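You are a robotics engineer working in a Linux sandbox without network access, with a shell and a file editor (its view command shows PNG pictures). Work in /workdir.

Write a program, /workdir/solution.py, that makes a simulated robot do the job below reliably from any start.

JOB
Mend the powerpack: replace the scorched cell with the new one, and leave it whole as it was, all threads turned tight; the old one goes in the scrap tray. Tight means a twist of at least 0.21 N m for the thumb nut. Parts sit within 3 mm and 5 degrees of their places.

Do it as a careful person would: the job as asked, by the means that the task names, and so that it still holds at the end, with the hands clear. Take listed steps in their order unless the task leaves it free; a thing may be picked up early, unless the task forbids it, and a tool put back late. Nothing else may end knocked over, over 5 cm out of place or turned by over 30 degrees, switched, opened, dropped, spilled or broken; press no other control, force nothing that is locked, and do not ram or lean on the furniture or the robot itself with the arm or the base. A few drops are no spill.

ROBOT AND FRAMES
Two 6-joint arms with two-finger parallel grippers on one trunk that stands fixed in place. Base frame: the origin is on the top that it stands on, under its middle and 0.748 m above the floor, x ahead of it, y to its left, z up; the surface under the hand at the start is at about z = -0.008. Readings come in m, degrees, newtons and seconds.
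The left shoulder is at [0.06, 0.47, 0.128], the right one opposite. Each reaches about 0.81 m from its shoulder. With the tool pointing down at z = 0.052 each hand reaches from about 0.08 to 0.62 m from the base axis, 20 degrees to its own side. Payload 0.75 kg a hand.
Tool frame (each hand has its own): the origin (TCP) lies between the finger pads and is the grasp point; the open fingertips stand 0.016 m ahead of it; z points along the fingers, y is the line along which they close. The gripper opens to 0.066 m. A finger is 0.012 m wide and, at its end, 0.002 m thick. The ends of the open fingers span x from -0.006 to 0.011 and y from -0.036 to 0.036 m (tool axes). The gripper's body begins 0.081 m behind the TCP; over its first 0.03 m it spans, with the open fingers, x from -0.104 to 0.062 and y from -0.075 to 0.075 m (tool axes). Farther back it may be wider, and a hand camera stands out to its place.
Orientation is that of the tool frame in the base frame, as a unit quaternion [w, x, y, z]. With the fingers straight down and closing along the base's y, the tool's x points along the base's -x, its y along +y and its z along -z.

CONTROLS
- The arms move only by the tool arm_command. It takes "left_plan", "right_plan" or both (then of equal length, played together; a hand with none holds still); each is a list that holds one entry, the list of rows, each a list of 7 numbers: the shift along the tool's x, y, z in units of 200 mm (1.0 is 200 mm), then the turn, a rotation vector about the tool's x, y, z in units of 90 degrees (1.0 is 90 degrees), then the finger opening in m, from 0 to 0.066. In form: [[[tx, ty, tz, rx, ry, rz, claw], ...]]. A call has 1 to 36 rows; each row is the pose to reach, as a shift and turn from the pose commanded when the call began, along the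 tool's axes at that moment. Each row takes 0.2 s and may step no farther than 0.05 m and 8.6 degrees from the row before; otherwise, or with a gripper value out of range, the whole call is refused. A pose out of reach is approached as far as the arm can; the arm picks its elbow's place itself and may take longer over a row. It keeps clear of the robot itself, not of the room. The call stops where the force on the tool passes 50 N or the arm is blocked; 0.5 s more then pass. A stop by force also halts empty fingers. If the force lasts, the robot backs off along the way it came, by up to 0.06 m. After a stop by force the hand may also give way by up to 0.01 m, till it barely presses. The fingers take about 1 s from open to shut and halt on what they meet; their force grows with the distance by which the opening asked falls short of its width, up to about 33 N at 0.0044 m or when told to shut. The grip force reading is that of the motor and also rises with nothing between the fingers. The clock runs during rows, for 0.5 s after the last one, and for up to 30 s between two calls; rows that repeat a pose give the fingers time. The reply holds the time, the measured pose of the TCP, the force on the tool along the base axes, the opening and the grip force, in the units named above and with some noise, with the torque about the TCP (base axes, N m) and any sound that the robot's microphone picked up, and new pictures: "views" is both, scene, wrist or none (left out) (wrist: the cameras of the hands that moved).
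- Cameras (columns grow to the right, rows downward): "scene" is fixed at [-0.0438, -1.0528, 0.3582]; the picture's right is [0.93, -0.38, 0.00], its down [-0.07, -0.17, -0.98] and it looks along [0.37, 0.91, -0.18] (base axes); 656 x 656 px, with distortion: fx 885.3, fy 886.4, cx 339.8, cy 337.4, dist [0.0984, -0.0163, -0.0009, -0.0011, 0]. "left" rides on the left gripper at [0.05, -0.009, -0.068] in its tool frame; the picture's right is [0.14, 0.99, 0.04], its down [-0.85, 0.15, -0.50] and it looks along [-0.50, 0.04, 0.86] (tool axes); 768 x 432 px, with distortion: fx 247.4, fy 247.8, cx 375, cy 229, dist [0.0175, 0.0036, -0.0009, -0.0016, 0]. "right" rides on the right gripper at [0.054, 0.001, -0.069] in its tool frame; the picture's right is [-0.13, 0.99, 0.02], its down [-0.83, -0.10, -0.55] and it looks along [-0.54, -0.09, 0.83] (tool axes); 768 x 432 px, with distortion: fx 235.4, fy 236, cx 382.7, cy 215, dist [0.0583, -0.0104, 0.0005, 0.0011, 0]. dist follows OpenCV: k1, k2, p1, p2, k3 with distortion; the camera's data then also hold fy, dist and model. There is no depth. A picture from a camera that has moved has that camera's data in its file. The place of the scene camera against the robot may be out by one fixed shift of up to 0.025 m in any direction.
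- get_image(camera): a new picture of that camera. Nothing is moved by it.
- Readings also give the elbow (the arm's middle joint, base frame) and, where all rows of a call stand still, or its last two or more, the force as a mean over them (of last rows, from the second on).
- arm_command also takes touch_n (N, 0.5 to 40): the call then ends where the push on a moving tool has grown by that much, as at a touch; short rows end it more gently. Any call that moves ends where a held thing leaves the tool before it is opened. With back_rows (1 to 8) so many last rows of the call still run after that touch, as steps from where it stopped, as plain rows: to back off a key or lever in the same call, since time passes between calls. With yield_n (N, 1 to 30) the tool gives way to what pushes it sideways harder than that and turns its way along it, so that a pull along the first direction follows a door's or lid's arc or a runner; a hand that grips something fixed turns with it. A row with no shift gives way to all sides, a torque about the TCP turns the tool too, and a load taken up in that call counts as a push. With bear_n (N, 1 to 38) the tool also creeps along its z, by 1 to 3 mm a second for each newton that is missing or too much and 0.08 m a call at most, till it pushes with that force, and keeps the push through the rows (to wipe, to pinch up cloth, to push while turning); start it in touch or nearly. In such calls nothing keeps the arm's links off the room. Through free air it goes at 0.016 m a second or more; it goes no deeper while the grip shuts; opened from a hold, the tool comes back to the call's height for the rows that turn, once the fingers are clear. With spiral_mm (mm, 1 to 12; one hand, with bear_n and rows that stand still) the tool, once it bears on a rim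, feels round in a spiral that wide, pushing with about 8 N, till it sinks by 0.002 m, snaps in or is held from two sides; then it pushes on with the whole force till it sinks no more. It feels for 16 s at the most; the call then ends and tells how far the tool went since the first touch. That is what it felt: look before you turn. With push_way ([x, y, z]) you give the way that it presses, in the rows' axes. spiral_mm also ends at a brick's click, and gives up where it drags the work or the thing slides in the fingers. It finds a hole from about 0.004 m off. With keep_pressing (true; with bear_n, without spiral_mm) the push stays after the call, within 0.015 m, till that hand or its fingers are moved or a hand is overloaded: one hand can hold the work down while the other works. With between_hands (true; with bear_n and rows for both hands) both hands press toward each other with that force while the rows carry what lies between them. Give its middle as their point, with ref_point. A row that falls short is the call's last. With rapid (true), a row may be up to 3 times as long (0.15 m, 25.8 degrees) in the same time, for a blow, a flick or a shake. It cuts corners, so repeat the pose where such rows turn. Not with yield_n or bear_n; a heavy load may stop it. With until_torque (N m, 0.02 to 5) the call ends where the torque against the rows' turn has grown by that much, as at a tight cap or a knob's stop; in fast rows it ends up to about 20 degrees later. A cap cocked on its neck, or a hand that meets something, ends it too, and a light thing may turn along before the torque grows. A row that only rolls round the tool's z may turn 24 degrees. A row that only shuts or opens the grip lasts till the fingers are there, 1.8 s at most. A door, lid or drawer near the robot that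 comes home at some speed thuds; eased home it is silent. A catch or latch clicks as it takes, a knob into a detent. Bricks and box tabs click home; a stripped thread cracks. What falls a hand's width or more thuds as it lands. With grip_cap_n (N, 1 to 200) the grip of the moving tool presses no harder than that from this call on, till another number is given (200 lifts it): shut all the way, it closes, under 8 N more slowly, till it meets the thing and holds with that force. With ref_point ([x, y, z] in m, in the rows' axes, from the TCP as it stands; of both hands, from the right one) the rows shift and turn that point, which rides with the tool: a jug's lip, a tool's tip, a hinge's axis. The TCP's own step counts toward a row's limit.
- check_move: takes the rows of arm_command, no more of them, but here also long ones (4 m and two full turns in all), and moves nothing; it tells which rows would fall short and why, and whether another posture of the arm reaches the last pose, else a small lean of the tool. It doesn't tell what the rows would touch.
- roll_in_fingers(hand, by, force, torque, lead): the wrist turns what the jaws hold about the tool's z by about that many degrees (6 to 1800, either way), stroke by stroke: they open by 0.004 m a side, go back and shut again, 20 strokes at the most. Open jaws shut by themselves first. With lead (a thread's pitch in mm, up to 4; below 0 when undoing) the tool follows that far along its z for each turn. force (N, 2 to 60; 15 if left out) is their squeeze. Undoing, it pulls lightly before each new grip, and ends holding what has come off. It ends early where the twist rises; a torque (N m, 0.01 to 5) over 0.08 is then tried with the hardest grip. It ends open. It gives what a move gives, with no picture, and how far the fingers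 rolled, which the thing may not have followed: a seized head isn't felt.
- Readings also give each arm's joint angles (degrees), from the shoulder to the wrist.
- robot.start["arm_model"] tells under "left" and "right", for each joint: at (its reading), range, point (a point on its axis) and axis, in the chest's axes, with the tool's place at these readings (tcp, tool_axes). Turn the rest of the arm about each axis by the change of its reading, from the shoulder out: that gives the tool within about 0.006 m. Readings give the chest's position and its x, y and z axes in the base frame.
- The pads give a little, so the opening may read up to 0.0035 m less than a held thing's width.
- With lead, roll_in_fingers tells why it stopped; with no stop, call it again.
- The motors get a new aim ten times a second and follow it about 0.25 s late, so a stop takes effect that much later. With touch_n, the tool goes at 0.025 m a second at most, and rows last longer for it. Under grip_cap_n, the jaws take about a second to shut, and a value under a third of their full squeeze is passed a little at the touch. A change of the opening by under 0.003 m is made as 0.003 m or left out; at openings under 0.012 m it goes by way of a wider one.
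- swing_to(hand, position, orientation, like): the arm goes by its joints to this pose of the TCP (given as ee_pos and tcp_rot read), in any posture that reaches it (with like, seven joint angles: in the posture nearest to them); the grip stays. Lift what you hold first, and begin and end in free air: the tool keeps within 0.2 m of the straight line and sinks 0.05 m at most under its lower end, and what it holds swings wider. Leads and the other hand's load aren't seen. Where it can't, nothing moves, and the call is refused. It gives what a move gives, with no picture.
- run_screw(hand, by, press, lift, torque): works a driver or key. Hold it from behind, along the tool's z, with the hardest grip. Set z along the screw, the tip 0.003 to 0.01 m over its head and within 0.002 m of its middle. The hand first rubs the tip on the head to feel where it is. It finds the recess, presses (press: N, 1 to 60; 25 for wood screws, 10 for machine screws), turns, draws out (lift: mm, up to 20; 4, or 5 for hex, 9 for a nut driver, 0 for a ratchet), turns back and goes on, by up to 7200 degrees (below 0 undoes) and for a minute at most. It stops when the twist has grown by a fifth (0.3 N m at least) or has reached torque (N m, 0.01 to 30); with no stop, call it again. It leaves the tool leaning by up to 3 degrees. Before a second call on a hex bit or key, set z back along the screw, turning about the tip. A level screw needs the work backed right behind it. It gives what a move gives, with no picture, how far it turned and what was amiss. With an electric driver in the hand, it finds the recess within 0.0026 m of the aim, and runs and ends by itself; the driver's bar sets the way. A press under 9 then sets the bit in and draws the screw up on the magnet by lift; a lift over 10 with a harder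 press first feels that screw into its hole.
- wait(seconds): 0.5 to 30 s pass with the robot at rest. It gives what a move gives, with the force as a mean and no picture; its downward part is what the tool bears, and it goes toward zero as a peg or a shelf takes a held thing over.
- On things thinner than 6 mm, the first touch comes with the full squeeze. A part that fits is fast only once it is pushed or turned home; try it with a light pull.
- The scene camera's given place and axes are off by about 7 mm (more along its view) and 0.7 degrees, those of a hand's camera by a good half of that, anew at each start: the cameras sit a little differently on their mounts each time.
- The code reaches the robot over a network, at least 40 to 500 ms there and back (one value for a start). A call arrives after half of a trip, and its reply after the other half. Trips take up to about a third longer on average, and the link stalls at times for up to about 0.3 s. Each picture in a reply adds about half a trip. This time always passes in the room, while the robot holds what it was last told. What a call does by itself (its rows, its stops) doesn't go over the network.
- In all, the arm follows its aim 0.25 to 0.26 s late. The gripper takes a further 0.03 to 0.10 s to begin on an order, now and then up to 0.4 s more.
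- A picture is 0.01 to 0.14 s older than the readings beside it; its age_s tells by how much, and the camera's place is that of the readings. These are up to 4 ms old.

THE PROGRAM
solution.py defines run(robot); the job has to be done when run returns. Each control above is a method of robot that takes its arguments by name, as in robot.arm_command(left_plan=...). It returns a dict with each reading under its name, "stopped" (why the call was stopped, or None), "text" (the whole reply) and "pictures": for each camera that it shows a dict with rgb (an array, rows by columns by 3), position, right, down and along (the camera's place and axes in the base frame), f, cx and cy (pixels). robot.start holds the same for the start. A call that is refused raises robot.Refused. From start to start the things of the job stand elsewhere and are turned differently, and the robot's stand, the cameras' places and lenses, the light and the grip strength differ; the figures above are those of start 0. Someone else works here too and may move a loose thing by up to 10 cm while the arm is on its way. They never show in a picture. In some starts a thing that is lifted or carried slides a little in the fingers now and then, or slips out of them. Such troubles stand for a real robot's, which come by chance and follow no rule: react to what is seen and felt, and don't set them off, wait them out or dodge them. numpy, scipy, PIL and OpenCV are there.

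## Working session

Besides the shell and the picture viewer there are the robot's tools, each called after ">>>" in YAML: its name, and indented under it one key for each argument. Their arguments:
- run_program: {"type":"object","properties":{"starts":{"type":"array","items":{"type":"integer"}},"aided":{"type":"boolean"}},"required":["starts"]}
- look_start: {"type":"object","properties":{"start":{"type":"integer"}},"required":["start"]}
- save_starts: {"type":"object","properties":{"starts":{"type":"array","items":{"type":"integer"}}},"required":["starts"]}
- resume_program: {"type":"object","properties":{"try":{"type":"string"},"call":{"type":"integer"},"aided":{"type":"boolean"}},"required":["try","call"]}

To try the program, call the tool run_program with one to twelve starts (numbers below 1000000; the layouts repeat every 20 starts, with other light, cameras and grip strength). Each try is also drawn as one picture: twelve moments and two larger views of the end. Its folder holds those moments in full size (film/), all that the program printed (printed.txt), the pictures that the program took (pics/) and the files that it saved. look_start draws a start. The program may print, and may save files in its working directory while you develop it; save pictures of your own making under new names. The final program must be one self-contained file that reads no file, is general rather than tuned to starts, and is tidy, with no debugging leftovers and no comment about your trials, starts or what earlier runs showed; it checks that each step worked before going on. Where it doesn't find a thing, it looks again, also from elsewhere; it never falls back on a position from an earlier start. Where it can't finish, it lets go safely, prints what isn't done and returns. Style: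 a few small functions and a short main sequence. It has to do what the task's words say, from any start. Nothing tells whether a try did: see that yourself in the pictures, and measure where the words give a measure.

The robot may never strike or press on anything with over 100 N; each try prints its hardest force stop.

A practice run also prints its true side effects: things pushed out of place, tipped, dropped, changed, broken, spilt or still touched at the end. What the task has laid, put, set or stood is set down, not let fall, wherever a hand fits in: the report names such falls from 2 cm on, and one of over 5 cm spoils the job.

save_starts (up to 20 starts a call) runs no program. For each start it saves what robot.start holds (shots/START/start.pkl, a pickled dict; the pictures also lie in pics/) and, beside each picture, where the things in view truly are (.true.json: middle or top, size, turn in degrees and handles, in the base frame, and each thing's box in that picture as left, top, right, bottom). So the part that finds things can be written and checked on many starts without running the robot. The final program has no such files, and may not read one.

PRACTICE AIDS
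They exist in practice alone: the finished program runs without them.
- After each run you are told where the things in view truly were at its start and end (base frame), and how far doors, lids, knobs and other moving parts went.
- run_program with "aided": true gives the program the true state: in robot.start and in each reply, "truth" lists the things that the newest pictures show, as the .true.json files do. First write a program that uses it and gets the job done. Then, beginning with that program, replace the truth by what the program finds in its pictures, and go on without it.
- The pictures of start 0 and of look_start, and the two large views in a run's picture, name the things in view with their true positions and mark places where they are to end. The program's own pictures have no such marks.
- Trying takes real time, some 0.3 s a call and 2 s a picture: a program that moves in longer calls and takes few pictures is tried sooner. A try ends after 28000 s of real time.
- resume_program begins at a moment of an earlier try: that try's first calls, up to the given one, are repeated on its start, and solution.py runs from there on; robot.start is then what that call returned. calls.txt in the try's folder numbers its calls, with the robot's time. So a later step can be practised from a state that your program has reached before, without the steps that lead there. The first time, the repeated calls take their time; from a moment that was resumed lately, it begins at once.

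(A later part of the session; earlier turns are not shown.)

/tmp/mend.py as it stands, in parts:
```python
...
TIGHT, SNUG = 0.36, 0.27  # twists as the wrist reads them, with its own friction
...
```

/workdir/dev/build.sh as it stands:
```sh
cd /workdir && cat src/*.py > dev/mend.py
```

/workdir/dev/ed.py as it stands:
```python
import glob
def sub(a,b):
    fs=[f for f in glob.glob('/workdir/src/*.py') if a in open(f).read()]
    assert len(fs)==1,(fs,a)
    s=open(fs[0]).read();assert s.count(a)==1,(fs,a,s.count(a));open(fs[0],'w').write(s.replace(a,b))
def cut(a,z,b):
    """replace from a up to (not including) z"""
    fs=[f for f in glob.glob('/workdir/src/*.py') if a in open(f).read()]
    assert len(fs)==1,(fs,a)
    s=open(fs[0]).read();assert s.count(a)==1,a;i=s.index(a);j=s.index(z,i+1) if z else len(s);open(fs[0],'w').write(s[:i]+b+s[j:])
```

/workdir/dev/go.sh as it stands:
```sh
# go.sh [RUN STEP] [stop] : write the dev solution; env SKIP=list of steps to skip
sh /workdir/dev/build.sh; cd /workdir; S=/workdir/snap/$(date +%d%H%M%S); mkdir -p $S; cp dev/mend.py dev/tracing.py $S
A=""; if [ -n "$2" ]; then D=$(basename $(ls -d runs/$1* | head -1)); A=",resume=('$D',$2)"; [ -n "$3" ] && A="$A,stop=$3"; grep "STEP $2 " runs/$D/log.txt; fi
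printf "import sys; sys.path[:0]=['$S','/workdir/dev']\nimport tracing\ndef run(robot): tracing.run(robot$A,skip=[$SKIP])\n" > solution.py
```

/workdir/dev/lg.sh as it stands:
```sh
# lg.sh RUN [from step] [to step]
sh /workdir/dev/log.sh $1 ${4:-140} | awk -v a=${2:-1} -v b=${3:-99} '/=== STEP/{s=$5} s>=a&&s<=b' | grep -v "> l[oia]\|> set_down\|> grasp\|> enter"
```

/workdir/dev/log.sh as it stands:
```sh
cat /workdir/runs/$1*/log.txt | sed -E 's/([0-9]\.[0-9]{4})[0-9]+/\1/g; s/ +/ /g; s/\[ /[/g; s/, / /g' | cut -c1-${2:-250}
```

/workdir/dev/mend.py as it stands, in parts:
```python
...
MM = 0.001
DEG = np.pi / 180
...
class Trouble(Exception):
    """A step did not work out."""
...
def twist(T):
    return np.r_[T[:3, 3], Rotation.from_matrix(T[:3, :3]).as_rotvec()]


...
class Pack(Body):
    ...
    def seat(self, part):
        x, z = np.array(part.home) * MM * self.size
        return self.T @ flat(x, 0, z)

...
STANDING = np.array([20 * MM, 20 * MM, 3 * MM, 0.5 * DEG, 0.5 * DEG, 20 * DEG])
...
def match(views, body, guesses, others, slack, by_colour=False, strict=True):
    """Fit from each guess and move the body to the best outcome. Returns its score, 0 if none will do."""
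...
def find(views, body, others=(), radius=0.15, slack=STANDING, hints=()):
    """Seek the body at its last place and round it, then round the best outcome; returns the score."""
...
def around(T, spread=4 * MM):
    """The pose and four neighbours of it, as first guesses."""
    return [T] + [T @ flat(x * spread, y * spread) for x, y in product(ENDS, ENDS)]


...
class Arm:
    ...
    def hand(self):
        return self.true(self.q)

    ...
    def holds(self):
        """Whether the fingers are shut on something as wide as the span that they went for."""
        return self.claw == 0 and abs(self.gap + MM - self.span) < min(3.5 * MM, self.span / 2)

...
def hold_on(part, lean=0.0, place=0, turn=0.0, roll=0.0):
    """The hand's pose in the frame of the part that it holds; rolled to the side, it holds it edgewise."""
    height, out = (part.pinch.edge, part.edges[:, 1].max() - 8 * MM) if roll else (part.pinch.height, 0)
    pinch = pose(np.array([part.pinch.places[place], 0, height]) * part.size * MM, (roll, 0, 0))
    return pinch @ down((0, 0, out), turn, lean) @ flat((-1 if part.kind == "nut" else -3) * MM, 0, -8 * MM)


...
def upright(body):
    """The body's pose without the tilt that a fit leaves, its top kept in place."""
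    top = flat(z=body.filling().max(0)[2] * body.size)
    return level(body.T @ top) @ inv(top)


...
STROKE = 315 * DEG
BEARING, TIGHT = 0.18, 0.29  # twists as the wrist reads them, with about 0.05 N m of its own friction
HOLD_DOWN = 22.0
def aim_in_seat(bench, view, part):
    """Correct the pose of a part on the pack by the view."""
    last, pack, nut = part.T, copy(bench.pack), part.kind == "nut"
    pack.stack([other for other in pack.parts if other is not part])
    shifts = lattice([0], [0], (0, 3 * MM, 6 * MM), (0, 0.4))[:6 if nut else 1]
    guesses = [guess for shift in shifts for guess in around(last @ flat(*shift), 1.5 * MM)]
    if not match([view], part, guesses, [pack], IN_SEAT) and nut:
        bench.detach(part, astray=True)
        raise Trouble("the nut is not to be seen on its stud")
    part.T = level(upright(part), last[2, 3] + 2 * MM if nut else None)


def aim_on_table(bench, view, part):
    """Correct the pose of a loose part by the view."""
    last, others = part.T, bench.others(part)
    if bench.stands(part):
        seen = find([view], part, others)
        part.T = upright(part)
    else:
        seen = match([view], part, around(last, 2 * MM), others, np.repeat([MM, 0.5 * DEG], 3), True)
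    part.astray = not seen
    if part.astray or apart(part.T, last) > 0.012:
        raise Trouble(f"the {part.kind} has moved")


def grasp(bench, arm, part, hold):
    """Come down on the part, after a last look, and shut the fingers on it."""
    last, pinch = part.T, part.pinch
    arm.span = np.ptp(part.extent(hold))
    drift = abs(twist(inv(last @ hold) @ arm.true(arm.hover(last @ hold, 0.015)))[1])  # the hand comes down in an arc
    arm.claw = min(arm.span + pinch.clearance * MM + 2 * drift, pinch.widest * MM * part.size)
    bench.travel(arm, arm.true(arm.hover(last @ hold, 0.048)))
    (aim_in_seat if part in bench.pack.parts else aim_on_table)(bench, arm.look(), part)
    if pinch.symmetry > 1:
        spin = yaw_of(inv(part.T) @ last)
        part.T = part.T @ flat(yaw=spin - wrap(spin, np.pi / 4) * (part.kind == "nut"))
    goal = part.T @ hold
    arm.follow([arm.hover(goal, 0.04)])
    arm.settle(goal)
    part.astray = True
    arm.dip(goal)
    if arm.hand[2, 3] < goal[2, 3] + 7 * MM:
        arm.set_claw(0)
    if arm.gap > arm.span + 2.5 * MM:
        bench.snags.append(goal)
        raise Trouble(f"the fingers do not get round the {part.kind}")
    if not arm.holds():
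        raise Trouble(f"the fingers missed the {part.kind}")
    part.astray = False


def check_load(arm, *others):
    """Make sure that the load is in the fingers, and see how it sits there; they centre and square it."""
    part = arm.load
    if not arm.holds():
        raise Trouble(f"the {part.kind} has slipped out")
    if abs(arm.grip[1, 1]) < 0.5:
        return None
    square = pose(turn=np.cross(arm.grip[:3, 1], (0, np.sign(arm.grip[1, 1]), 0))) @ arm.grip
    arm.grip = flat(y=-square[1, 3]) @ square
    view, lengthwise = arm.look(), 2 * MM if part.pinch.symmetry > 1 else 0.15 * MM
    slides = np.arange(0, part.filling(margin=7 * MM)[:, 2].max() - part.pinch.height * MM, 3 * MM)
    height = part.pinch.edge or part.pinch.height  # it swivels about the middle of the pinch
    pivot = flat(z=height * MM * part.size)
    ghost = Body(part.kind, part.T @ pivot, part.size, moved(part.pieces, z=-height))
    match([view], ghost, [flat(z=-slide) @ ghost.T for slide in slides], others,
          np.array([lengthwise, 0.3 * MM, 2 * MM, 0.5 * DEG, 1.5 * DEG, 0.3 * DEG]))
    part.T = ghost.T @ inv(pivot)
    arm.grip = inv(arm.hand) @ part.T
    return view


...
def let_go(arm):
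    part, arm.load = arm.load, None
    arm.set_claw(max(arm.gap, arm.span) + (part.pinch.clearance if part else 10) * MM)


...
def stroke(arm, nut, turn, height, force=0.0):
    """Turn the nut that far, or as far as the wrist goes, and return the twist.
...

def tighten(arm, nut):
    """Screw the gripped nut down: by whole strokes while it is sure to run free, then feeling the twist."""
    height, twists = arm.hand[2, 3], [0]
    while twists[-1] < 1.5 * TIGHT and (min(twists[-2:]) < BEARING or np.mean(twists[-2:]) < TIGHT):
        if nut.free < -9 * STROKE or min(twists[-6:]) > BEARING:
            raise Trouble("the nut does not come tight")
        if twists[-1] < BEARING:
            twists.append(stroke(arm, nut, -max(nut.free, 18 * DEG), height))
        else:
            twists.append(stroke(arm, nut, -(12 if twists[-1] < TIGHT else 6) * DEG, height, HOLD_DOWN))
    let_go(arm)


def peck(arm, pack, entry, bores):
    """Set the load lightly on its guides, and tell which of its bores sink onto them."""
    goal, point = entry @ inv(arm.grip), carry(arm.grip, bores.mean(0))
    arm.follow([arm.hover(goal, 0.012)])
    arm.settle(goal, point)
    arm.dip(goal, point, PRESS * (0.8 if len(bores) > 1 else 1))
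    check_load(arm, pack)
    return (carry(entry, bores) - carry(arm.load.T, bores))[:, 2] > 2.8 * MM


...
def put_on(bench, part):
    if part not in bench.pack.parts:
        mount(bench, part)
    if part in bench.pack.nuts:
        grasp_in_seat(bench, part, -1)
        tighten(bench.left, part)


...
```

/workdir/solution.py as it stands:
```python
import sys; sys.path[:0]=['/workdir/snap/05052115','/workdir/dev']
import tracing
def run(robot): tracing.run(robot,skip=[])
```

```bash
cd /workdir; cat src/45_calib.py src/50_bench.py src/55_survey.py; cat dev/t_height.py
```

```text
# ---------------------------------------------------------------- calibration

DOUBTS = np.r_[np.array([2, 1, 1.5, 3, 3, 3]) * DEG, np.array([3, 3, 3, 1.2, 0.5, 0.5]) * MM, [0.3 * DEG] * 3,
               0.1, 0.1, 0.01, 0.5, 0.05]


def place_camera(arm, views):
    """Place the camera on the hand by the outline of the fingers in its pictures."""
    views, outline, outcomes = [View(view.picture, arm.mount) for view in views], fingers(views[0].gap)[1], []
    for shift in MM * lattice(range(-6, 7, 4), range(-6, 7, 4), range(-14, 15, 7)):
        tips = Body("fingers", pose(arm.mount[:3, :3] @ shift), pieces=outline)
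        outcomes.append((fit(views, tips, (), np.repeat([4 * MM, 0.11 * DEG], 3)), tips.T))
    arm.mount = inv(max(outcomes, key=lambda outcome: outcome[0])[1]) @ arm.mount


def table_colour(views):
    """The colour of the table top, which is bluish."""
    ground = lattice(np.arange(0.2, 0.44, 0.01), np.arange(-0.55, 0.55, 0.01), [0])
    colours = np.vstack([view.read(view.rgb, ground)[view.shows(ground)] for view in views])
    blueness = (colours[:, 2] + 5) / (colours[:, 0] + 5)
    return np.median(colours[blueness > np.quantile(blueness, 0.25)], axis=0)


def adjust(arm, pack, sightings, measure):
    """Choose the arm's errors so that its sightings agree; with measure, the pack's place and size too."""
    first, middle = level(pack.T, 0), flat(z=0.1)
    doubts = DOUBTS[:20 if measure else 15]

    def misses(x):
        arm.errors, found = x[:15], [x / doubts]
        if measure:
            pack.T, pack.size = first @ flat(*x[15:19]), 1 + x[19]
        for q, seen in sightings:
            seen = flat(*seen[:3, 3] * (pack.size - 1)) @ seen @ middle
            noise = np.repeat([0.5 * MM, 0.25 * DEG], 3) * max(norm(seen[:3, 3]) / 0.25, 1) ** 2
            found.append(twist(inv(pack.T @ middle) @ arm.camera(q) @ seen) / noise)
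        return np.concatenate(found)

    left = misses(least_squares(misses, 0 * doubts, x_scale=doubts, loss="soft_l1", f_scale=2).x)
    return norm(left[len(doubts):].reshape(-1, 6), axis=1)


def calibrate(arm, pack, views, measure, afresh=False):
    """Calibrate the arm on those views that show the pack, leaving out the ones that disagree."""
    found = []
    for view in map(arm.place, views):
        ghost = copy(pack)
        if afresh:
            score = find([view], ghost, (), 0.35, UNCALIBRATED)
        else:
            score = match([view], ghost, around(pack.T), (), UNCALIBRATED)
        found += [(score, view, ghost.T)] * bool(score)
    if afresh and measure and found:
        pack.T = max(found, key=lambda outcome: outcome[0])[2]
    sightings = []
    for _, view, T in found:
        seen = inv(view.T) @ T @ flat(yaw=np.pi * (T[:3, 0] @ pack.T[:3, 0] < 0))
        sightings.append((view.q, flat(*seen[:3, 3] * (1 / pack.size - 1)) @ seen))
    while len(sightings) >= 2:
        misses = adjust(arm, pack, sightings, measure)
        if misses.max() < 6:
            return
        del sightings[misses.argmax()]
    raise Trouble(f"the {arm.side} camera does not see the pack")


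# ---------------------------------------------------------------- the bench

ROOM = 0.022
DETOURS = lattice((0, 0.06, 0.12), (0, 1.2, -1.2, 2.4, -2.4), (0, 0.03, 0.06, 0.1, 0.15, -0.05),
                  (0, 0.03, 0.06, 0.1), (0, 0.4, -0.4))
HAND = MM * np.vstack([lattice(*map(np.linspace, *box)) for box in (  # corners and counts of points
    ((-25, -75, -110), (25, 75, -77), (4, 10, 2)), ((-35, -35, -220), (35, 35, -140), (2, 2, 3)),
    ((-104, -22, -145), (-45, 22, -95), (4, 3, 2)), ((40, -15, -80), (62, 15, -56), (2, 2, 2)),
    ((-20, -60, -55), (26, 60, -36), (3, 7, 2)), ((-12, -38, -15), (16, 38, -15), (2, 5, 1)),
    ((-3, -24, 0), (11, 24, 15), (2, 3, 2)))])
SPREADING = np.sign(HAND) * (0, 1, 0) * (HAND[:, 2:] > -0.056)  # how they move as the fingers open past 44 mm


def roomiest(options, room, enough=ROOM):
    """The first of the options that has room enough, or else the one with the most."""
    best, choice = 2 * MM, None
    for option in options:
        gap = room(option)
        if gap >= enough:
            return option
        if gap > best:
            best, choice = gap, option
    if choice is None:
        raise Trouble("there is no room for the hand")
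    return choice


def least(gaps):
    """The least of the gaps, not looking past the first that is shut."""
    smallest = np.inf
    for gap in gaps:
        smallest = min(smallest, gap)
        if gap < 2 * MM:
            break
    return smallest


def most(gaps):
    """The greatest of the gaps, not looking past the first that is wide enough."""
    greatest = 0
    for gap in gaps:
        greatest = max(greatest, gap)
        if gap >= ROOM:
            break
    return greatest


def hold_on(part, lean=0.0, place=0, turn=0.0, roll=0.0):
    """The hand's pose in the frame of the part that it holds; rolled to the side, it holds it edgewise."""
    height, out = (part.pinch.edge, part.edges[:, 1].max() - 8 * MM) if roll else (part.pinch.height, 0)
    pinch = pose(np.array([part.pinch.places[place], 0, height]) * part.size * MM, (roll, 0, 0))
    return pinch @ down((0, 0, out), turn, lean) @ flat((-1 if part.kind == "nut" else -3) * MM, 0, -8 * MM)


def all_holds(part):
    """The holds on a part as it lies, those first that bring it nearest to standing."""
    if part.pinch.symmetry > 1:
        leans = np.radians([25, 0, -25, 45, -45, 65, -65, 90, -90, 115, -115, 135, -135])
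        return [flat(z=place * MM) @ hold_on(part, lean) for lean in leans for place in part.pinch.places]
    leans, rolls = np.radians([0, 25, -25, 45, -45, 180]), np.radians([0, 90, -90] if part.pinch.edge else [0])
    ways = product(range(len(part.pinch.places)), leans, (0, np.pi), rolls)
    holds = [hold_on(part, lean, place, *rest) for place, lean, *rest in ways]
    return [hold for hold in holds if abs((part.T @ hold)[2, 1]) < 0.72 and abs(part.extent(hold).mean()) < 2 * MM]


def underside(T):
    """The height of the lowest point of a hand, the fingers' ends aside."""
    return carry(T, HAND[HAND[:, 2] < -0.04])[:, 2].min()


def attitude(part, hold):
    """How a part is laid down from that hold: on its foot, or as near to that as the hand can lean."""
    x, y, z = -hold[:3, 2]
    if part.pinch.symmetry > 1:
        tilts = [pose(turn=(0, -np.sign(x) * np.pi / 2 * (z < 0.5), 0)) @ pose(-part.filling().mean(0))]
    else:
        roll, limits = np.arctan2(y, z), np.radians([62, 57, 45, 30] if part.kind == "handle" else [45, 30])
        tilts = [pose(turn=(roll - np.clip(roll, -limit, limit), 0, 0)) for limit in limits]
    return max((flat(z=-part.foot(T)) @ T for T in tilts), key=lambda T: min(underside(T @ hold), 5 * MM))


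class Bench:
    """The arms, the known things on the table, and a map of all else that stands there."""

    def __init__(self, robot):
        self.arms = self.left, self.right = Arm(robot, "left", 0), Arm(robot, "right", 25 * DEG)
        self.pack, self.tray, self.new, self.old = Pack(), Body("tray"), Body("cell"), None
        self.things, self.fixtures, self.snags, self.origin = [], [], [], None
        self.clutter = AXES[2][None, None] - 0.25  # the room at each voxel; till it is mapped, only high above

    @property
    def table(self):
        return self.pack.T[2, 3] if self.origin is None else self.origin[2, 3]

    def others(self, *bodies):
        return [thing for thing in self.things if thing not in bodies]

    def nearest(self, place, favourite=None):
        return min(self.arms, key=lambda arm: abs(norm(place - arm.shoulder) - 0.35) - 0.15 * (arm is favourite))

    def stands(self, thing):
        return tilt_of(thing.T) < DEG and thing.T[2, 3] < self.table + 6 * MM

    def attach(self, part):
        self.things.remove(part)
        self.pack.stack(self.pack.parts + [part])

    def detach(self, part, astray=False):
        self.things.append(part)
        self.pack.stack([other for other in self.pack.parts if other is not part])
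        part.free, part.astray = 0.0, astray

    def carve(self, views, known=False):
        """Map the clutter: space is free where that is known, or where two views show bare table through it."""
        feet = [flat(*(arm.shoulder + arm.errors[6:9])[:2]) for arm in self.arms]
        self.fixtures = [Body("mast", pose(self.right.errors[6:9] / 2))] + [Body("arm's foot", T) for T in feet]
        ground = lattice(*AXES[:2], [self.table])
        heights = np.full((len(views), len(ground)), 1.0)
        for (view, height), z in product(zip(views, heights), AXES[2][28::-2]):
            free = view.read(view.bare, ground + (0, 0, z)) > 0.9
            free[free] = view.shows(ground[free] + (0, 0, z), self.things[1:] + self.fixtures[:1])
            height[free] = z
        heights = np.sort(heights, axis=0)[1]
        for thing in self.things + self.fixtures:
            box = thing.filling((2, 2, 2), 0.025)
            heights[((thing.local(ground) > box[0]) & (thing.local(ground) < box[-1])).all(1)] = 0
        heights = heights.reshape(len(AXES[0]), -1)
        heights = np.minimum(heights, np.maximum(grey_opening(heights, 3), 0.08))  # thin spikes are mere blind spots
        heights = np.pad(heights[1:-1, 1:-1], 1, constant_values=1)
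        self.clutter = distance_transform_edt(known | (AXES[2] >= heights[..., None]), VOXEL) - VOXEL / 2

    def room(self, points, *skip):
        """How near each point comes to anything that stands on the table."""
        voxels = voxel(points - (0, 0, self.table))
        return np.min([map_coordinates(self.clutter, voxels.T, order=1, mode="nearest").T]
                      + [thing.distance(points) for thing in self.others(*skip) + self.fixtures], axis=0)

    def open_ground(self):
        """The map of the places on the table that loose parts can get to."""
        places = lattice(*AXES[:2], [0]).reshape(len(AXES[0]), -1, 3)
        off_robot = np.min([fixture.distance(places) for fixture in self.fixtures], axis=0) > 0
        return np.uint8(off_robot & (distance_transform_edt(self.clutter[..., 3] < 0, VOXEL) < 0.03))

    def floor_room(self, thing, T):
        footprint = carry(T, thing.filling((12, 3, 2), 0) * thing.size)
        return self.room(np.r_[footprint, footprint * (1, 1, 0) + (0, 0, self.table + 0.028)], thing).min()

    def hand_room(self, arm, T, *skip, spread=0.0):
        """The room round the hand at T; it counts as less near the ends of the arm's reach."""
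        wrist = arm.wrist(T)
        spare = ROOM + min(1.3 * (REACH - norm(wrist)), 2 * (norm(wrist[:2]) - NEAR)) + MM
        if spare <= 0 or underside(T) < self.table + 3 * MM or arm.joints(T, 8 * DEG) is None:
            return 0
        if any(norm(carry(T, HAND) - carry(snag, HAND), axis=1).max() < 0.015 for snag in self.snags):
            spare = min(spare, 2.1 * MM)
        return min(spare, self.room(carry(T, HAND + spread * SPREADING), *skip).min())

    def access(self, arm, hold, part, T, *skip):
        """The hand's room to hold the part at T, and T turned for it, facing away from the shoulder if it can."""
        count, best = part.pinch.symmetry, (0, T)
        opening = min(np.ptp(part.edges[:, :3] @ hold[:3, 1]) * part.size + part.pinch.clearance * MM, OPEN)
        hands = [T @ flat(yaw=2 * np.pi * k / count) @ hold for k in range(count)]
        outward = unit(T[:2, 3] - arm.shoulder[:2])
        for hand in sorted(hands, key=lambda hand: hand[:2, 0] @ outward + 3 * abs(hand[2, 1])):
            if best[0] < ROOM and (count == 1 or abs(hand[2, 1]) < 0.4):
                gap = self.hand_room(arm, hand, part, *skip, spread=opening / 2 - 20 * MM)
                best = (gap, hand @ inv(hold)) if gap > best[0] else best
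        return best

    def spot(self, part, users, tilt=np.eye(4)):
        """A free place for the part, well away from the pack, that suits each pair of arm and hold."""
        yaws = [0] if part.pinch.symmetry > 1 and tilt_of(tilt) < DEG else np.radians(range(-180, 180, 30))
        limit = 0.495 if part.pinch.symmetry > 1 else 0.535  # over a round part, the hand needs room to turn
        places = lattice(np.arange(0.04, 0.6, 0.02), np.arange(-0.44, limit, 0.01), [self.table], yaws)
        for arm, hold in users:
            radii, leeway = norm(places[:, :2] - arm.shoulder[:2], axis=1), 0.2 * norm((tilt @ hold)[:2, 2])
            places = places[(radii > 0.24 - leeway) & (radii < 0.47 + 0.05 * len(users) + leeway)]
        places = places[np.argsort(0.12 * np.abs(places[:, 3]) - places[:, 1] + 0.5 * np.abs(places[:, 0] - 0.42))]

        def gaps(T):
            yield self.floor_room(part, T) / (2.5 if tilt_of(tilt) > DEG else 1)
            yield from (self.access(*user, part, T)[0] for user in users)

        T = roomiest((flat(*place) @ tilt for place in places), lambda T: least(gaps(T)))
        return self.access(*users[0], part, T)[1]

    def travel(self, arm, goal):
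        self.park(*(other for other in self.arms if other is not arm))
        self.swing(arm, goal)

    def swing(self, arm, goal):
        """Rise, swing across by the lowest way that is clear, and come down to the goal."""
        start, points = arm.hand, HAND
        if arm.load:
            points = np.r_[HAND, carry(arm.grip, arm.load.filling((10, 3, 3), 0) * arm.load.size - (0, 0, 0.012))]

        def across(first, last, radius):
            ends = (start, first, REACH), (start, first, radius), (goal, last, radius), (goal, last, REACH)
            return [arm.aloft(*end) for end in ends]

        def ease(way):
            path = across(*way)
            if any(q is None for q in path):
                return 0
            path = [q for a, b in zip(path, path[1:]) for q in np.linspace(a, b, int(norm(a - b) / 0.07) + 1)]
            swept = np.array([carry(arm.true(q), points) for q in path])
            gaps = np.minimum(self.room(swept, arm.load), swept[..., 2] - self.table + 0.01).min(1)
            return 1 / (1 + (np.maximum(1 - gaps / ROOM, 0) ** 2).sum())

        ends = np.array([start[2, 3], goal[2, 3]])
        slopes = [(*np.maximum(ends + 0.025, z), REACH) for z in np.arange(ends.min(), ends.max(), 0.03) if arm.load]
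        heights = np.arange(ends.max(), max(ends.max() + MM, 0.35), 0.03)
        way = roomiest(slopes + [(z, z, radius) for radius in (REACH, 0.36, 0.28) for z in heights], ease, 0.99)
        up, back = ([arm.aloft(T, z) for z in np.arange(T[2, 3], top, 0.03)[1:]] for T, top in zip((start, goal), way))
        arm.follow([q for q in up + across(*way) + back[::-1] + [arm.solve(goal)] if q is not None])

    def park(self, *arms):
        for arm in arms:
            if norm(gap_between(arm.hand, arm.parked)[:3]) > 0.04:
                self.swing(arm, arm.parked)

    def view(self, arm, point, yaw, height=0.11, lean=0.0):
        """Look at the point from above, facing along yaw, from as near as there is room."""
        def detour(back, veer, draw, rise, turn):
            T = down(point, yaw + veer + turn, lean) @ flat(height / 4 + back, 0, -height)
            return arm.within(T, T[2, 3] + rise, norm(arm.wrist(T)[:2]) - draw)

        def room(option):
            sight = unit(carry(inv(option @ arm.mount), point)) @ (0, -0.2, 0.98)
            return min(self.hand_room(arm, option), ROOM + 0.05 * (sight - 0.9))

        self.travel(arm, roomiest(map(detour, *DETOURS.T), room))
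        if arm.claw < OPEN and not arm.load:
            arm.set_claw(OPEN)
        return arm.look()


# ---------------------------------------------------------------- finding things

MID_TABLE = flat(0.3)  # things are first sought all round here
SWEEP = np.array([(0.32, turn, 90, -12) for turn in (-5, 15, 35, 55, 75)]
                 + [(0.25, 90, 90, 0), (0.32, 75, 30, 15), (0.32, 75, -25, 20), (0.32, 50, 20, 20), (0.32, 30, 0, 0)])
CLOSE_UPS = np.radians([(0, 0), (60, 10), (110, -10), (150, 0), (30, -15), (0, 20), (-40, 15), (-80, -5), (-140, 0)])


def sweep(arm):
    """Pictures from high above the table; each time from slightly different places."""
    views = []
    for radius, turn, facing, lean in SWEEP * (CHANCE.uniform(0.97, 1.08), DEG, DEG, DEG):
        arm.follow([arm.solve(down(arm.out(turn, radius, 0.32), arm.inward * (turn + facing), lean))])
        views.append(arm.look())
    arm.follow([arm.solve(arm.parked)])
    place_camera(arm, views[::2])
    arm.table_colour = table_colour(views)
    return views


def discover(bench, body, views):
    """Put the body where most of the views agree that it stands."""
    found = []
    for view in views:
        body.T = flat(0, -0.05, bench.table) @ MID_TABLE
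        found.append((find([view], body, bench.things, 0.4), body.T))
    votes = [sum(score for score, other in found if apart(T, other) < 0.02) + own for own, T in found]
    if max(votes) < 1:
        raise Trouble(f"the {body.kind} is not to be seen")
    body.T = level(found[np.argmax(votes)][1], bench.table)
    bench.things.append(body)


def calibrate_arms(bench):
    """Look over the table and round the pack, and calibrate both arms on the pack; returns the views."""
    left, right, pack = bench.left, bench.right, bench.pack
    rights, lefts = sweep(right), sweep(left)
    pack.T, bench.things = flat(y=0.05) @ MID_TABLE, [pack]

    def calibrate_both(*rounds):
        for (arm, views), afresh in product([(left, lefts), (right, rights)], rounds):
            calibrate(arm, pack, views, arm is left, afresh)
        return [*map(left.place, lefts), *map(right.place, rights)]

    bench.carve(calibrate_both(True, False))
    top = pack.world((0, 0, 0.1))
    lefts += [bench.view(left, top, left.bearing(top) + turn, 0.13, lean) for turn, lean in CLOSE_UPS]
    views = calibrate_both(False)
    pack.T = pack.T @ flat(yaw=np.pi * (np.cos(yaw_of(pack.T) - left.bearing(top)) < 0))
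    return views


def survey(bench):
    """Find the pack, the tray and the new cell, and map the rest."""
    for arm in bench.arms:
        arm.anchor()
        arm.follow([arm.solve(arm.within(arm.hand, 0.32, 0.3)), arm.solve(arm.parked)])
    views, parts = calibrate_arms(bench), bench.pack.parts + [bench.new]
    for part in parts:
        part.size, part.floor = bench.pack.size, bench.table
    for body in (bench.tray, bench.new):
        discover(bench, body, views)
    bench.carve(views)
    for part in parts:
        part.ground = bench.open_ground()
    bench.origin = bench.pack.T


def seek(bench, body):
    """Look for a thing from three sides, at its last place and round about; a part may have tumbled."""
    hints = [bench.pack.seat(body) @ flat(z=z) for z in (0, 7 * MM)] if body.home else []
    others, near, shift = bench.others(body), True, 0
    for sure in np.linspace(0.45, 0.33, 8):
        last, point = body.T, np.r_[body.middle[:2] + shift, bench.table + 0.02]
        arm, (height, radius) = bench.nearest(point), (0.13, 0.15) if near else (0.22, 0.35)
        views = [bench.view(arm, point, arm.bearing(point) + turn, height) for turn in (-1.7, 0, 1.7)]
        for other in others:  # it may have knocked its neighbours aside
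            if near and bench.stands(other) and other is not bench.pack and other.distance(point) < 0.07:
                find(views, other, bench.others(body, other), 0.03)
                other.T = level(other.T, bench.table)
        score = (find_tumbled if body.kind not in ("pack", "tray") else find)(views, body, others, radius, hints=hints)
        centred = near and norm((body.middle - point)[:2]) < 0.06
        if centred and score > sure:
            bench.carve(views, bench.clutter > 0)
            return lay_to_rest(bench, body)
        near = score > 0.33 and not centred
        body.T, shift = (body.T, 0) if near else (last, CHANCE.uniform(-0.12, 0.12, 2))
    raise Trouble(f"the {body.kind} is not to be seen")


def lay_to_rest(bench, body):
    """Tidy the pose of a thing that has been found: level or on its side, on the table or in its seat."""
    body.astray = False
    if tilt_of(body.T) < 5 * DEG:
        body.T = upright(body)
    elif body.pinch.symmetry > 1 and tilt_of(body.T) < 165 * DEG:
        body.T = body.T @ flat(yaw=np.arctan2(body.T[2, 1], body.T[2, 0]))
    gap = body.foot(body.T) - bench.table
    body.T = flat(z=-gap * (gap < 4 * MM)) @ body.T
    if body.home and bench.pack.seats(body):
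        bench.attach(body)
        raise Trouble(f"the {body.kind} lies in its seat")


def locate(bench, arm, body):
    """Look at a thing from close by; if it is not at its place, seek it."""
    for _ in range(4):
        sought, others = body.astray, bench.others(body)
        if sought:
            seek(bench, body)
        if not bench.stands(body):
            return
        body.T = last = level(body.T, bench.table)
        top = body.world(body.filling().max(0) * (0, 0, 0.8))
        if body is bench.tray:
            views = [bench.view(arm, top, arm.bearing(top))]
        else:
            views = [bench.view(arm, top, yaw_of(bench.access(arm, hold_on(body, arm.lean), body, last)[1]))]
        seen = match(views, body, around(last), others, STANDING) if sought else find(views, body, others)
        body.T = upright(body)
        body.astray = not seen or apart(body.T, last) > 0.018
        if not body.astray:
            return
    raise Trouble(f"the {body.kind} is not to be seen")


def upright(body):
    """The body's pose without the tilt that a fit leaves, its top kept in place."""
    top = flat(z=body.filling().max(0)[2] * body.size)
    return level(body.T @ top) @ inv(top)


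def find_scorched(bench):
    """The one cell of the pack whose sleeve is not green."""
    pack, arm = bench.pack, bench.left
    locate(bench, arm, pack)
    middle = pack.world((0, 0, 0.06))
    for side in ENDS:
        view = bench.view(arm, middle, yaw_of(pack.T) + side * np.pi / 2)
        shares = [view.colour_share(Body("cell", pack.seat(cell), pack.size)) for cell in pack.cells]
        if min(shares) < 0.5 * sorted(shares)[1]:
            return pack.cells[np.argmin(shares)]
    raise Trouble("no scorched cell is to be seen")


import glob,re,pickle,sys,numpy as np,mend
for d in sorted(sum((glob.glob(f'/workdir/runs/{p}*') for p in sys.argv[1:]),[])):
    try:T=open(d+'/log.txt').read();B=pickle.load(open(sorted(glob.glob(d+'/state1[67].pkl'))[0],'rb'))[2]
    except Exception as e: continue
    s=B.pack.size;nom=(B.table*1e3+(117+10.5)*s+8);o=[]
    for S in T.split('=== STEP')[1:]:
        k=int(S.split()[0])
        if k not in(2,3,16,17):continue
        S=S.split('set_claw gap')[-1]
        z=[float(m[1])-nom for m in re.findall(r'stroke \S+ tq \S+ free (\S+) \[ *\S+ +\S+ +(\S+)',S)]
        f=re.findall(r'free (\S+)',S)
        if z:o.append(f'{k}: {z[0]:5.1f}>{z[-1]:5.1f}'+f' {f[-1]:>6}'*(k>3))
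    print(d[14:].ljust(13),f'{s:.2f}',' | '.join(o))
```

```bash
cd /workdir; sh dev/lg.sh 066_start157 17 18 170 | tail -70; cd dev; python t_height.py 06
```

```text
[577 p137] === STEP 17 put_on nut t1552 cpu309
[580 p138] match pack 0.76 c0.72 d [0. -0. -0. -0. -0. 0.] err[-4.2 -1.2 1.9] tilt0 
[582 p139] match nut 0.88 c0.95 d [-0. 0. -0.1 0. 0. 0. ] err[-2.9 -2.2 2.8] tilt0 
[585 p140] match nut 0.93 c1.00 d [0. 0. 0. 0. -0. 0.] err[-2.7 -1.5 2.5] tilt0 
[587 p140] settle [-0.3 -0. -0. -0.3 -0.2 0. ]
[589 p140] dip [1. 0.5 0.3 -0.1 -0.5 0.2] lag-0.19
[590 p140] set_claw gap 0.0278
[592 p141] match nut 0.82 c1.00 d [0.1 0.2 -0.2 -0.2 0.1 -0. ] err[-2. -1.1 3.9] tilt6 
[592 p141] check_load x0.4 z8.6 pitch-0.1
[595 p142] match nut 0.77 c1.00 d [-0.1 0.2 0.1 -0.1 0.2 -0. ] err[-4.4 -2.1 2.7] tilt1 
[595 p142] check_load x0.5 z8.5 pitch-0.4
[595 p142] match stud 0.73 c0.00 d [0.8 -0.6 -0. 0. 0. 0. ] 
[597 p142] settle [-0.5 -0. 0. -0.5 -0.2 -0. ]
[598 p142] dip [-0.2 0. -8. 0.2 0.1 0. ] lag0.28
[599 p143] match nut 0.80 c1.00 d [-0. 0.2 0.1 -0.1 0.3 -0. ] err[-5. -1.8 2.6] tilt0 
[599 p143] check_load x0.5 z8.4 pitch-0.7
[600 p143] stroke -315 tq 0.05 free 1116 [298.3 20.4 143.6 140. ] gap 0.0278 lag[0.2 -0.3]
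[604 p144] match pack 0.75 c0.76 d [-0.1 -0.1 0. -0. 0. 0. ] err[-5.2 -1.1 1.7] tilt0 
[607 p145] match nut 0.79 c1.00 d [-0.6 0.7 5.4 0.1 -0.1 14.9] err[-4.8 -1.8 3.4] tilt0 
[609 p145] settle [-0. 0.1 0. -0.6 -0.3 -0. ]
[612 p145] dip [-0.9 0.5 -3.2 -0.3 -0. -0. ] lag-0.10
[613 p145] set_claw gap 0.0278
[614 p145] stroke -1116 tq 0.06 free 800 [296.3 21.2 135.7 140.3] gap 0.0278 lag[-1.4 -0.4]
[616 p145] stroke -800 tq 0.07 free 485 [295.5 22.6 135. 139.9] gap 0.0278 lag[-1.9 -0.2]
[618 p145] stroke -485 tq 0.05 free 170 [295.9 22.6 133.8 140.2] gap 0.0278 lag[-2.3 -0.4]
[620 p145] stroke -170 tq 0.06 free 0 [294. 21.4 133.9 -75.3] gap 0.0278 lag[-2.3 -0.4]
[621 p145] stroke -18 tq 0.08 free -18 [294. 21.4 133.9 -93.4] gap 0.0278 lag[-2.2 -0.3]
[622 p145] stroke -18 tq 0.15 free -36 [294.2 21.5 133.9 -111. ] gap 0.0278 lag[-2.2 -0.7]
[623 p145] stroke -18 tq 0.25 free -54 [293.9 21.5 133.9 -128.2] gap 0.0278 lag[-2.3 -1.5]
[625 p145] stroke -12 tq 0.27 free -66 [292.9 21.9 133.2 -140.9] gap 0.0278 lag[-1.4 -0.9]
[627 p145] stroke -12 tq 0.47 free -78 [292.6 22.6 133. -152.5] gap 0.0278 lag[-1.2 -1.2]
[628 p145] === STEP 18 put_pack_back t1694 cpu322
[631 p146] match pack 0.76 c0.70 d [0. -0. -0. -0. -0. -0.] err[-4.6 -1.8 2.6] tilt0 
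[633 p147] match pack 0.56 c0.40 d [0.1 0. -0. 0. -0.1 -0. ] err[-4.6 -1.5 1.1] tilt0 
[634 p147] settle [0. 0.4 0. -0.1 -0. 0. ]
[636 p147] dip [-0.4 -0.8 -0.3 -0.3 0. 0. ] lag0.20
[637 p147] set_claw gap 0.0595
[638 p147] haul [0.1 2.5 0.5 -0.1 -0. 0.3] lag-0.71
[641 p148] match pack 0.82 c0.86 d [0.1 -0. -0. -0. -0. -0. ] err[-4.8 -1.1 2.4] tilt0 
062_start101  1.04 2:  -0.0>  8.0 | 3:   2.3>  8.7 | 16:   1.3>  1.3  -1115 | 17:  -0.1> -0.4  -1127
062_start102  1.02 2:  -0.3>  6.5 | 3:   1.9>  7.7 | 16:   1.1> -0.4  -1053 | 17:  -1.5> -3.1  -1071
062_start114  0.99 2:   1.8>  9.0 | 3:   1.3>  7.5 | 16:   1.0> -0.1   -578 | 17:  -0.3> -1.5   -591
062_start117  1.08 2:   1.6>  8.9 | 3:   1.3>  5.3 | 16:   0.6> -0.6   -514
063_start120  1.00 2:   1.5>  5.9 | 3:   2.0>  7.5 | 16:   1.7>  0.6   -630 | 17:   0.8> -0.4   -631
063_start124  0.98 2:   0.7>  7.1 | 3:   1.1>  6.0 | 16:   2.0>  1.5   -822 | 17:   2.6>  2.6   -820
063_start126  1.01 2:  -1.5>  5.4 | 3:   0.6>  6.5 | 16:   0.4> -0.3  -1148 | 17:   1.3>  1.0  -1147
063_start127  0.99 2:  -0.6>  6.7 | 3:   2.2>  7.5 | 16:  -0.3> -1.1  -1002 | 17:   1.0> -0.6  -1008
063_start129  1.01 2:   2.0>  7.0 | 3:  -0.1>  7.9 | 16:   2.1>  1.7   -811 | 17:   2.2>  2.3   -812
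063_start130  1.08 2:   2.6>  9.7 | 3:   1.7>  9.0 | 16:   1.9>  0.7   -895 | 17:   2.3>  1.7   -896
063_start132  1.06 2:   1.5>  7.6 | 3:   2.2>  8.2 | 16:   1.4>  0.1   -824 | 17:  -0.4> -1.3   -823
063_start133  0.95 2:   1.5>  6.6 | 3:   1.0>  7.2 | 16:   1.6>  1.1   -741 | 17:   1.9>  1.3   -740
064_start141  1.03 2:  -0.2>  7.0 | 3:   1.7>  7.3 | 16:   1.6>  0.8  -1107 | 17:  -0.9> -1.3  -1114
064_start142  1.02 2:   1.2>  8.3 | 3:   1.3>  7.8 | 16:   1.3>  0.4  -1052 | 17:   0.9>  0.1  -1053
064_start143  1.04 2:   2.3>  8.2 | 3:   1.3>  8.0 | 16:   0.9> -0.1   -816 | 17:  -0.3> -0.8   -817
064_start145  1.04 2:   1.8>  8.4 | 3:   0.2>  7.1 | 16:   0.5> -0.3  -1072 | 17:   0.7> -0.0  -1072
064_start148  1.07 2:   2.5>  9.8 | 3:   2.0>  7.3 | 16:   1.9>  1.2   -548 | 17:  -1.8> -1.3   -556
064_start151  0.95 2:   1.0>  7.3 | 3:   2.2>  7.1 | 16:   2.1>  0.5   -946 | 17:   2.3>  1.7   -948
064_start154  0.99 2:   0.0>  8.7 | 3:   1.7>  8.5 | 16:   0.1>  0.0   -580 | 17:  -1.0> -1.4  -1215
065_start155  0.96 
066_start156  1.01 2:   1.9>  8.1 | 3:   2.6>  9.7 | 16:   0.4>  0.2   -678 | 17:  -0.5> -0.2   -684
066_start157  1.08 2:   1.0> 10.8 | 3:   2.6>  8.1 | 16:   1.0> -0.2   -507 | 17:  -2.7> -5.4    -78
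066_start158  0.99 2:   2.2>  9.1 | 3:   1.7>  5.8 | 16:   1.1> -0.6   -402 | 17:  -0.0> -0.7   -406
066_start159  0.98 2:   2.6>  9.3 | 3:  -0.7>  4.4 | 16:   2.1>  1.6   -932 | 17:   2.7>  3.2   -932
066_start160  1.00 2:   2.5>  9.4 | 3:   2.1>  7.8 | 16:   1.6>  0.5   -631 | 17:   1.3>  1.3   -625
066_start164  0.99 2:  -1.1>  4.8 | 3:   2.7>  8.0 | 16:   1.2>  0.5   -821 | 17:   3.5>  2.4   -826
066_start166  1.01 2:   0.7>  5.7 | 3:   1.9>  7.8 | 16:   1.4> -0.0  -1141 | 17:   1.0> -0.5  -1147
066_start167  0.99 2:   2.2>  9.1 | 3:   2.4>  7.3 | 16:   0.4> -1.0  -1002 | 17:   1.2>  1.4  -1002
```

```bash
cd /workdir/dev; python - <<'E'
from ed import *
sub("BEARING, TIGHT = 0.18, 0.29  # twists as the wrist reads them, with about 0.05 N m of its own friction",
    "BEARING, SNUG, TIGHT = 0.18, 0.29, 0.34  # twists as the wrist reads them, with about 0.05 N m of its own friction")
sub("last[2, 3] + 2 * MM if nut else None","last[2, 3] + 3 * MM if nut else None")
cut("def tighten(arm, nut):","def peck(",'''def tighten(arm, nut, seat):
    """Screw the gripped nut down: by whole strokes while it is sure to run free, then feeling the twist."""
    height, twists = (seat @ hold_on(nut))[2, 3] + 2 * MM, [0, 0]
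    while np.average(twists[-2:], weights=(1, 4)) < TIGHT:
        if nut.free < -9 * STROKE or min(twists[-6:]) > BEARING:
            raise Trouble("the nut does not come tight")
        if abs(arm.hand[2, 3] - height) > 3.5 * MM:  # any lower, and their tips would catch on the handle
            raise Trouble("the fingers have slid along the nut")
        if twists[-1] < BEARING:
            twists.append(stroke(arm, nut, -max(nut.free, 18 * DEG), height))
        else:
            twists.append(stroke(arm, nut, -(12 if twists[-1] < SNUG else 6) * DEG, height, HOLD_DOWN))
    let_go(arm)


''')
sub("tighten(bench.left, part)","tighten(bench.left, part, bench.pack.seat(part))")
sub("""        seen = find([view], part, others)
        part.T = upright(part)""","""        seen = find([view], part, others) or match([view], part, around(last), others, STANDING) > 0.5
        part.T = upright(part)""")
sub("""    last, pinch = part.T, part.pinch
    arm.span""","""    last, pinch = part.T, part.pinch
    bench.snags.append(last @ hold)  # a hold that fails is tried again only if no other is left
    arm.span""")
cut("    if arm.gap > arm.span + 2.5 * MM:","def check_load(",'''    if not arm.holds():
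        raise Trouble(f"the fingers missed the {part.kind}")
    part.astray = False
    bench.snags.pop()


''')
sub("[25, 0, -25, 45, -45, 65,","[25, 0, -25, 35, -35, 45, -45, 65,")
E
sh build.sh; awk 'length>120' mend.py; grep -n "snags\|TIGHT\|tighten" mend.py tracing.py dry.py; cat tracing.py
```

```text
mend.py:1000:        self.things, self.fixtures, self.snags, self.origin = [], [], [], None
mend.py:1066:        if any(norm(carry(T, HAND) - carry(snag, HAND), axis=1).max() < 0.015 for snag in self.snags):
mend.py:1299:BEARING, SNUG, TIGHT = 0.18, 0.29, 0.34  # twists as the wrist reads them, with about 0.05 N m of its own friction
mend.py:1331:    bench.snags.append(last @ hold)  # a hold that fails is tried again only if no other is left
mend.py:1350:    bench.snags.pop()
mend.py:1562:def tighten(arm, nut, seat):
mend.py:1565:    while np.average(twists[-2:], weights=(1, 4)) < TIGHT:
mend.py:1741:        tighten(bench.left, part, bench.pack.seat(part))
tracing.py:97:        bench.snags=[];bench.clutter=np.pad(bench.clutter,((0,0),(0,len(mend.AXES[1])-bench.clutter.shape[1]),(0,0)),mode='edge')
dry.py:59:M.stroke=lambda *a:0;M.tighten=lambda a,n:M.let_go(a)
"""dev only: tracing wrapper round mend"""
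import mend,pickle,numpy as np,cv2,os,time,functools,sys
from rec import Rec
from sv import draw
np.set_printoptions(precision=1,suppress=True,linewidth=250)
U=np.repeat([1e-3,np.pi/180],3);R=None;depth=[0]
def fmt(x):
    if isinstance(x,np.ndarray):return str(mend.twist(x)/U if x[2,2]>0 else np.r_[x[:3,3]*1e3,np.degrees(np.arctan2(-x[0,1],x[1,1]))]) if x.shape==(4,4) else str(x) if x.ndim==1 else '..'
    if isinstance(x,mend.Body):return x.kind
    if isinstance(x,mend.Arm):return x.side
    if isinstance(x,(float,np.floating)):return f'{x:.3f}'
    return str(x) if isinstance(x,(int,str,bool,np.bool_)) else ''
class Abort(Exception):pass
NT=[0,5]
def log(*a):R.log(' '*depth[0],*a)
def hook(owner,name,after=None,before=True):
    f=getattr(owner,name,None)
    if f is None:return
    @functools.wraps(f)
    def g(*a,**k):
        if before:log('>',name,*map(fmt,a),f't{R.t:.0f}')
        depth[0]+=1
        try:r=f(*a,**k)
        except mend.Trouble as e:
            if not hasattr(e,'told'):
                log('TROUBLE in',name,e);e.told=1
            raise
        finally:depth[0]-=1
        if after:
            s=after(r,*a,**k)
            if s:log(name,s)
        return r
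    setattr(owner,name,g)
NAMES={'pack':'base','old cell':'scorch','tray':'tray','nut':'nut'}
def truth(b):
    ts=[t for t in R.truth_now if NAMES.get(b.kind,b.kind) in t['name']]
    if not ts:return ''
    t=min(ts,key=lambda t:np.linalg.norm(t['centre'][:2]-b.middle[:2]))
    return f"err{(np.r_[b.middle[:2],b.foot(b.T)]-np.r_[t['centre'][:2],t['foot_top_z'][0]])*1e3} tilt{t['tilt']}"
def install(robot):
    global R
    R=Rec(robot);os.makedirs('ov',exist_ok=True);quiet=[0]
    look=mend.Arm.look
    def look2(a):
        v=look(a);v.n=R.npic;v.truth=R.truth_now
        pickle.dump(dict(table=v.table,T=v.T,q=v.q,gap=v.gap,hand=a.hand,side=a.side,truth=v.truth,pic={k:x for k,x in v.picture.items() if k!='rgb'},png=cv2.imencode('.png',v.picture['rgb'])[1]),open(f'ov/{v.n}.pkl','wb'));return v
    mend.Arm.look=look2
    match=mend.match
    def match2(vs,b,guesses,others,*a,**k):
        T0=b.T;s=match(vs,b,guesses,others,*a,**k)
        if k.get('strict') is False:return s
        for v in vs:
            if not hasattr(v,'im'):v.im=v.picture['rgb'].copy()
            if s or not quiet[0]:
                draw(v.im,v,b,(0,255,0) if s else (255,0,255),others);cv2.imwrite(f'ov/{v.n}.jpg',v.im[:,:,::-1],[1,92])
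            if not quiet[0]:
                with open(f'ov/{v.n}.pkl','ab') as f:pickle.dump((b,T0,guesses,others,a,k,s),f)
        if not quiet[0]:
            log('match',b.kind,f'{s:.2f} c{b.kind!="stud" and v.colour_share(b,others):.2f}','d',mend.twist(np.linalg.inv(T0)@b.T)/U,truth(b),f'mytilt{mend.tilt_of(b.T)/U[3]:.0f}'*(len(vs)>1))
        return s
    mend.match=match2
    for n in('calibrate','discover'):
        def mk(f):
            def g(*a,**k):
                quiet[0]=1
                try:return f(*a,**k)
                finally:quiet[0]=0
            return g
        setattr(mend,n,mk(getattr(mend,n)))
    hook(mend,'adjust',lambda r,a,p,s,m:f'{a.side} {r}',False)
    hook(mend,'calibrate',lambda r,a,p,*k:f'{a.errors[:6]/U[3]} {a.errors[6:12]*1e3} {a.errors[12:]/U[3]} s{p.size:.3f} {fmt(p.T)} {truth(p)} '+str([round(t["size"][0]/.22,3) for t in R.truth_now if 'base' in t['name']]),False)
    hook(mend,'discover',lambda r,B,b,v:f'{b.kind} {fmt(b.T)}',False)
    hook(mend,'place_camera',lambda r,a,v:f'{a.mount[:3,3]*1e3} given {(np.linalg.inv(a.read_pose(R.start))@mend.camera_pose(R.start["pictures"][a.side]))[:3,3]*1e3}',False)
    err=lambda r,a,G,p=(0,0,0),*x,**k:f'{mend.gap_between(G@mend.pose(p),a.hand@mend.pose(p))/U} lag{(a.aim-a.q)[1]/U[3]:.2f}'
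    hook(mend.Arm,'dip',err,False);hook(mend.Arm,'slide',err,False);hook(mend.Arm,'haul',err,False)
    def st(r,a,G,p=(0,0,0),*x,**k):return str(mend.gap_between(G@mend.pose(p),a.true(a.landing(G,p))@mend.pose(p))/U)
    hook(mend.Arm,'settle',st,False)
    hook(mend.Arm,'wiggle',lambda r,a:fmt(a.hand),False)
    hook(mend.Arm,'set_claw',lambda r,a,o:not o and f'gap {a.gap}',False)
    hook(mend.Bench,'spot',lambda r,*a:fmt(r),False)
    def cl(r,a,*x):
        G=a.grip@mend.flat(z=a.load.pinch.height*a.load.size/1e3);return f'x{G[0,3]*1e3:.1f} z{G[2,3]*1e3:.1f} pitch{G[0,2]/U[3]:.1f}'
    hook(mend,'check_load',cl,False)
    hook(mend,'find_scorched',lambda r,*a:str(r.home),False)
    hook(mend,'stroke',lambda r,a,n,t,*x,**k:f'{t/U[3]:.0f} tq {r} free {n.free/U[3]:.0f} {fmt(a.hand)} gap {a.gap} lag{(a.aim-a.q)[[1,5]]/U[3]}',False)
    hook(mend,'twist_home',lambda r,a,*x,**k:f'{r} {a.reply["left_wrist_torque"]} {fmt(a.hand)} gap {a.gap} lag{(a.aim-a.q)/U[3]}',False)
    for n in('seek','lay_aside','locate','grasp','lay','enter','lift','set_down'):hook(mend,n)
    return R
def run(robot,resume=None,stop=99,skip=()):
    R=install(robot);att=mend.attempt;k=[-1];first=0
    if resume:
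        first=resume[1];R.n,R.npic,bench=pickle.load(open(f'/workdir/runs/{resume[0]}/state{first}.pkl','rb'))
        for a in bench.arms:a.robot=R
        for b in bench.things+bench.pack.parts+bench.fixtures:
            b.stack(b.parts) if b.kind=='pack' else b.shape(mend.SHAPES[b.kind])
            if b.floor>-1:b.floor=bench.table
        bench.snags=[];bench.clutter=np.pad(bench.clutter,((0,0),(0,len(mend.AXES[1])-bench.clutter.shape[1]),(0,0)),mode='edge')
        for b in bench.things+bench.pack.parts:
            if b.floor>-1:b.ground=bench.open_ground()
        B=mend.Bench;init=B.__init__;B.__init__=lambda s,r:s.__dict__.update(bench.__dict__)
    def attempt(bench,step,*a):
        k[0]+=1;NT[0]=0
        if k[0]<first or k[0] in skip:return True
        for x in bench.arms:x.robot=None
        if bench.clutter is not None:bench.clutter=bench.clutter.astype('float32')
        pickle.dump((R.n,R.npic,bench),open(f'state{k[0]}.pkl','wb'))
        for x in bench.arms:x.robot=R
        if k[0]>=stop:return True
        log('=== STEP',k[0],step.__name__,*map(fmt,a),f't{R.t:.0f} cpu{time.process_time():.0f}');return att(bench,step,*a)
    mend.attempt=attempt
    def say(*a):
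        print(*a);log('SAID',*a);NT[0]+=1
        if NT[0]>NT[1]-2*(k[0]==0):raise Abort
    mend.print=say
    try:mend.run(R)
    except Abort:print('dev abort')
    log('END',f't{R.t:.0f} cpu{time.process_time():.0f}')
```

```bash
cd /workdir; sed -i 's/M.tighten=lambda a,n:/M.tighten=lambda a,*n:/' dev/dry.py; sh dev/go.sh 066_start157 17; cat solution.py
```

```text
[577 p137]  === STEP 17 put_on nut t1552 cpu309
import sys; sys.path[:0]=['/workdir/snap/05063632','/workdir/dev']
import tracing
def run(robot): tracing.run(robot,resume=('066_start157',17),skip=[])
```

>>> resume_program:
  try: "066_start157"
  call: 577
  aided: true

```text
start 157: the program ran to its end; ended at 1787 s after 92 calls; force stops 0; side effects: none; picture: runs/067_start157/film.png
truly, at the start (base frame, m): powerpack base middle [0.316, -0.011, 0.06], turned -98.0 degrees; cell middle [0.073, -0.294, 0.025], turned 7.0 degrees; pack hood middle [0.316, -0.011, 0.054], turned -98.0 degrees; carrying handle middle [0.316, -0.011, 0.126], turned -98.0 degrees; thumb nut middle [0.328, 0.083, 0.127], turned 132.0 degrees; thumb nut middle [0.303, -0.104, 0.125], turned -98.0 degrees; pack scrap top [0.177, -0.03, -0.006], turned 123.0 degrees; leaflet middle [0.579, -0.003, 0.121], turned -96.0 degrees; scrap tray middle [0.177, -0.03, 0.005], turned 123.0 degrees; mug middle [-0.016, -0.24, 0.038], turned 174.0 degrees
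truly, at the end (base frame, m): powerpack base middle [0.315, -0.01, 0.06], turned -97.0 degrees; pack hood middle [0.315, -0.009, 0.054], turned -97.0 degrees; carrying handle middle [0.315, -0.009, 0.126], turned -97.0 degrees; thumb nut middle [0.327, 0.084, 0.125], turned -112.0 degrees; thumb nut middle [0.303, -0.104, 0.125], turned 7.0 degrees; scorched cell middle [0.176, -0.041, 0.029], turned -76.0 degrees; pack scrap top [0.177, -0.03, -0.006], turned 123.0 degrees
```

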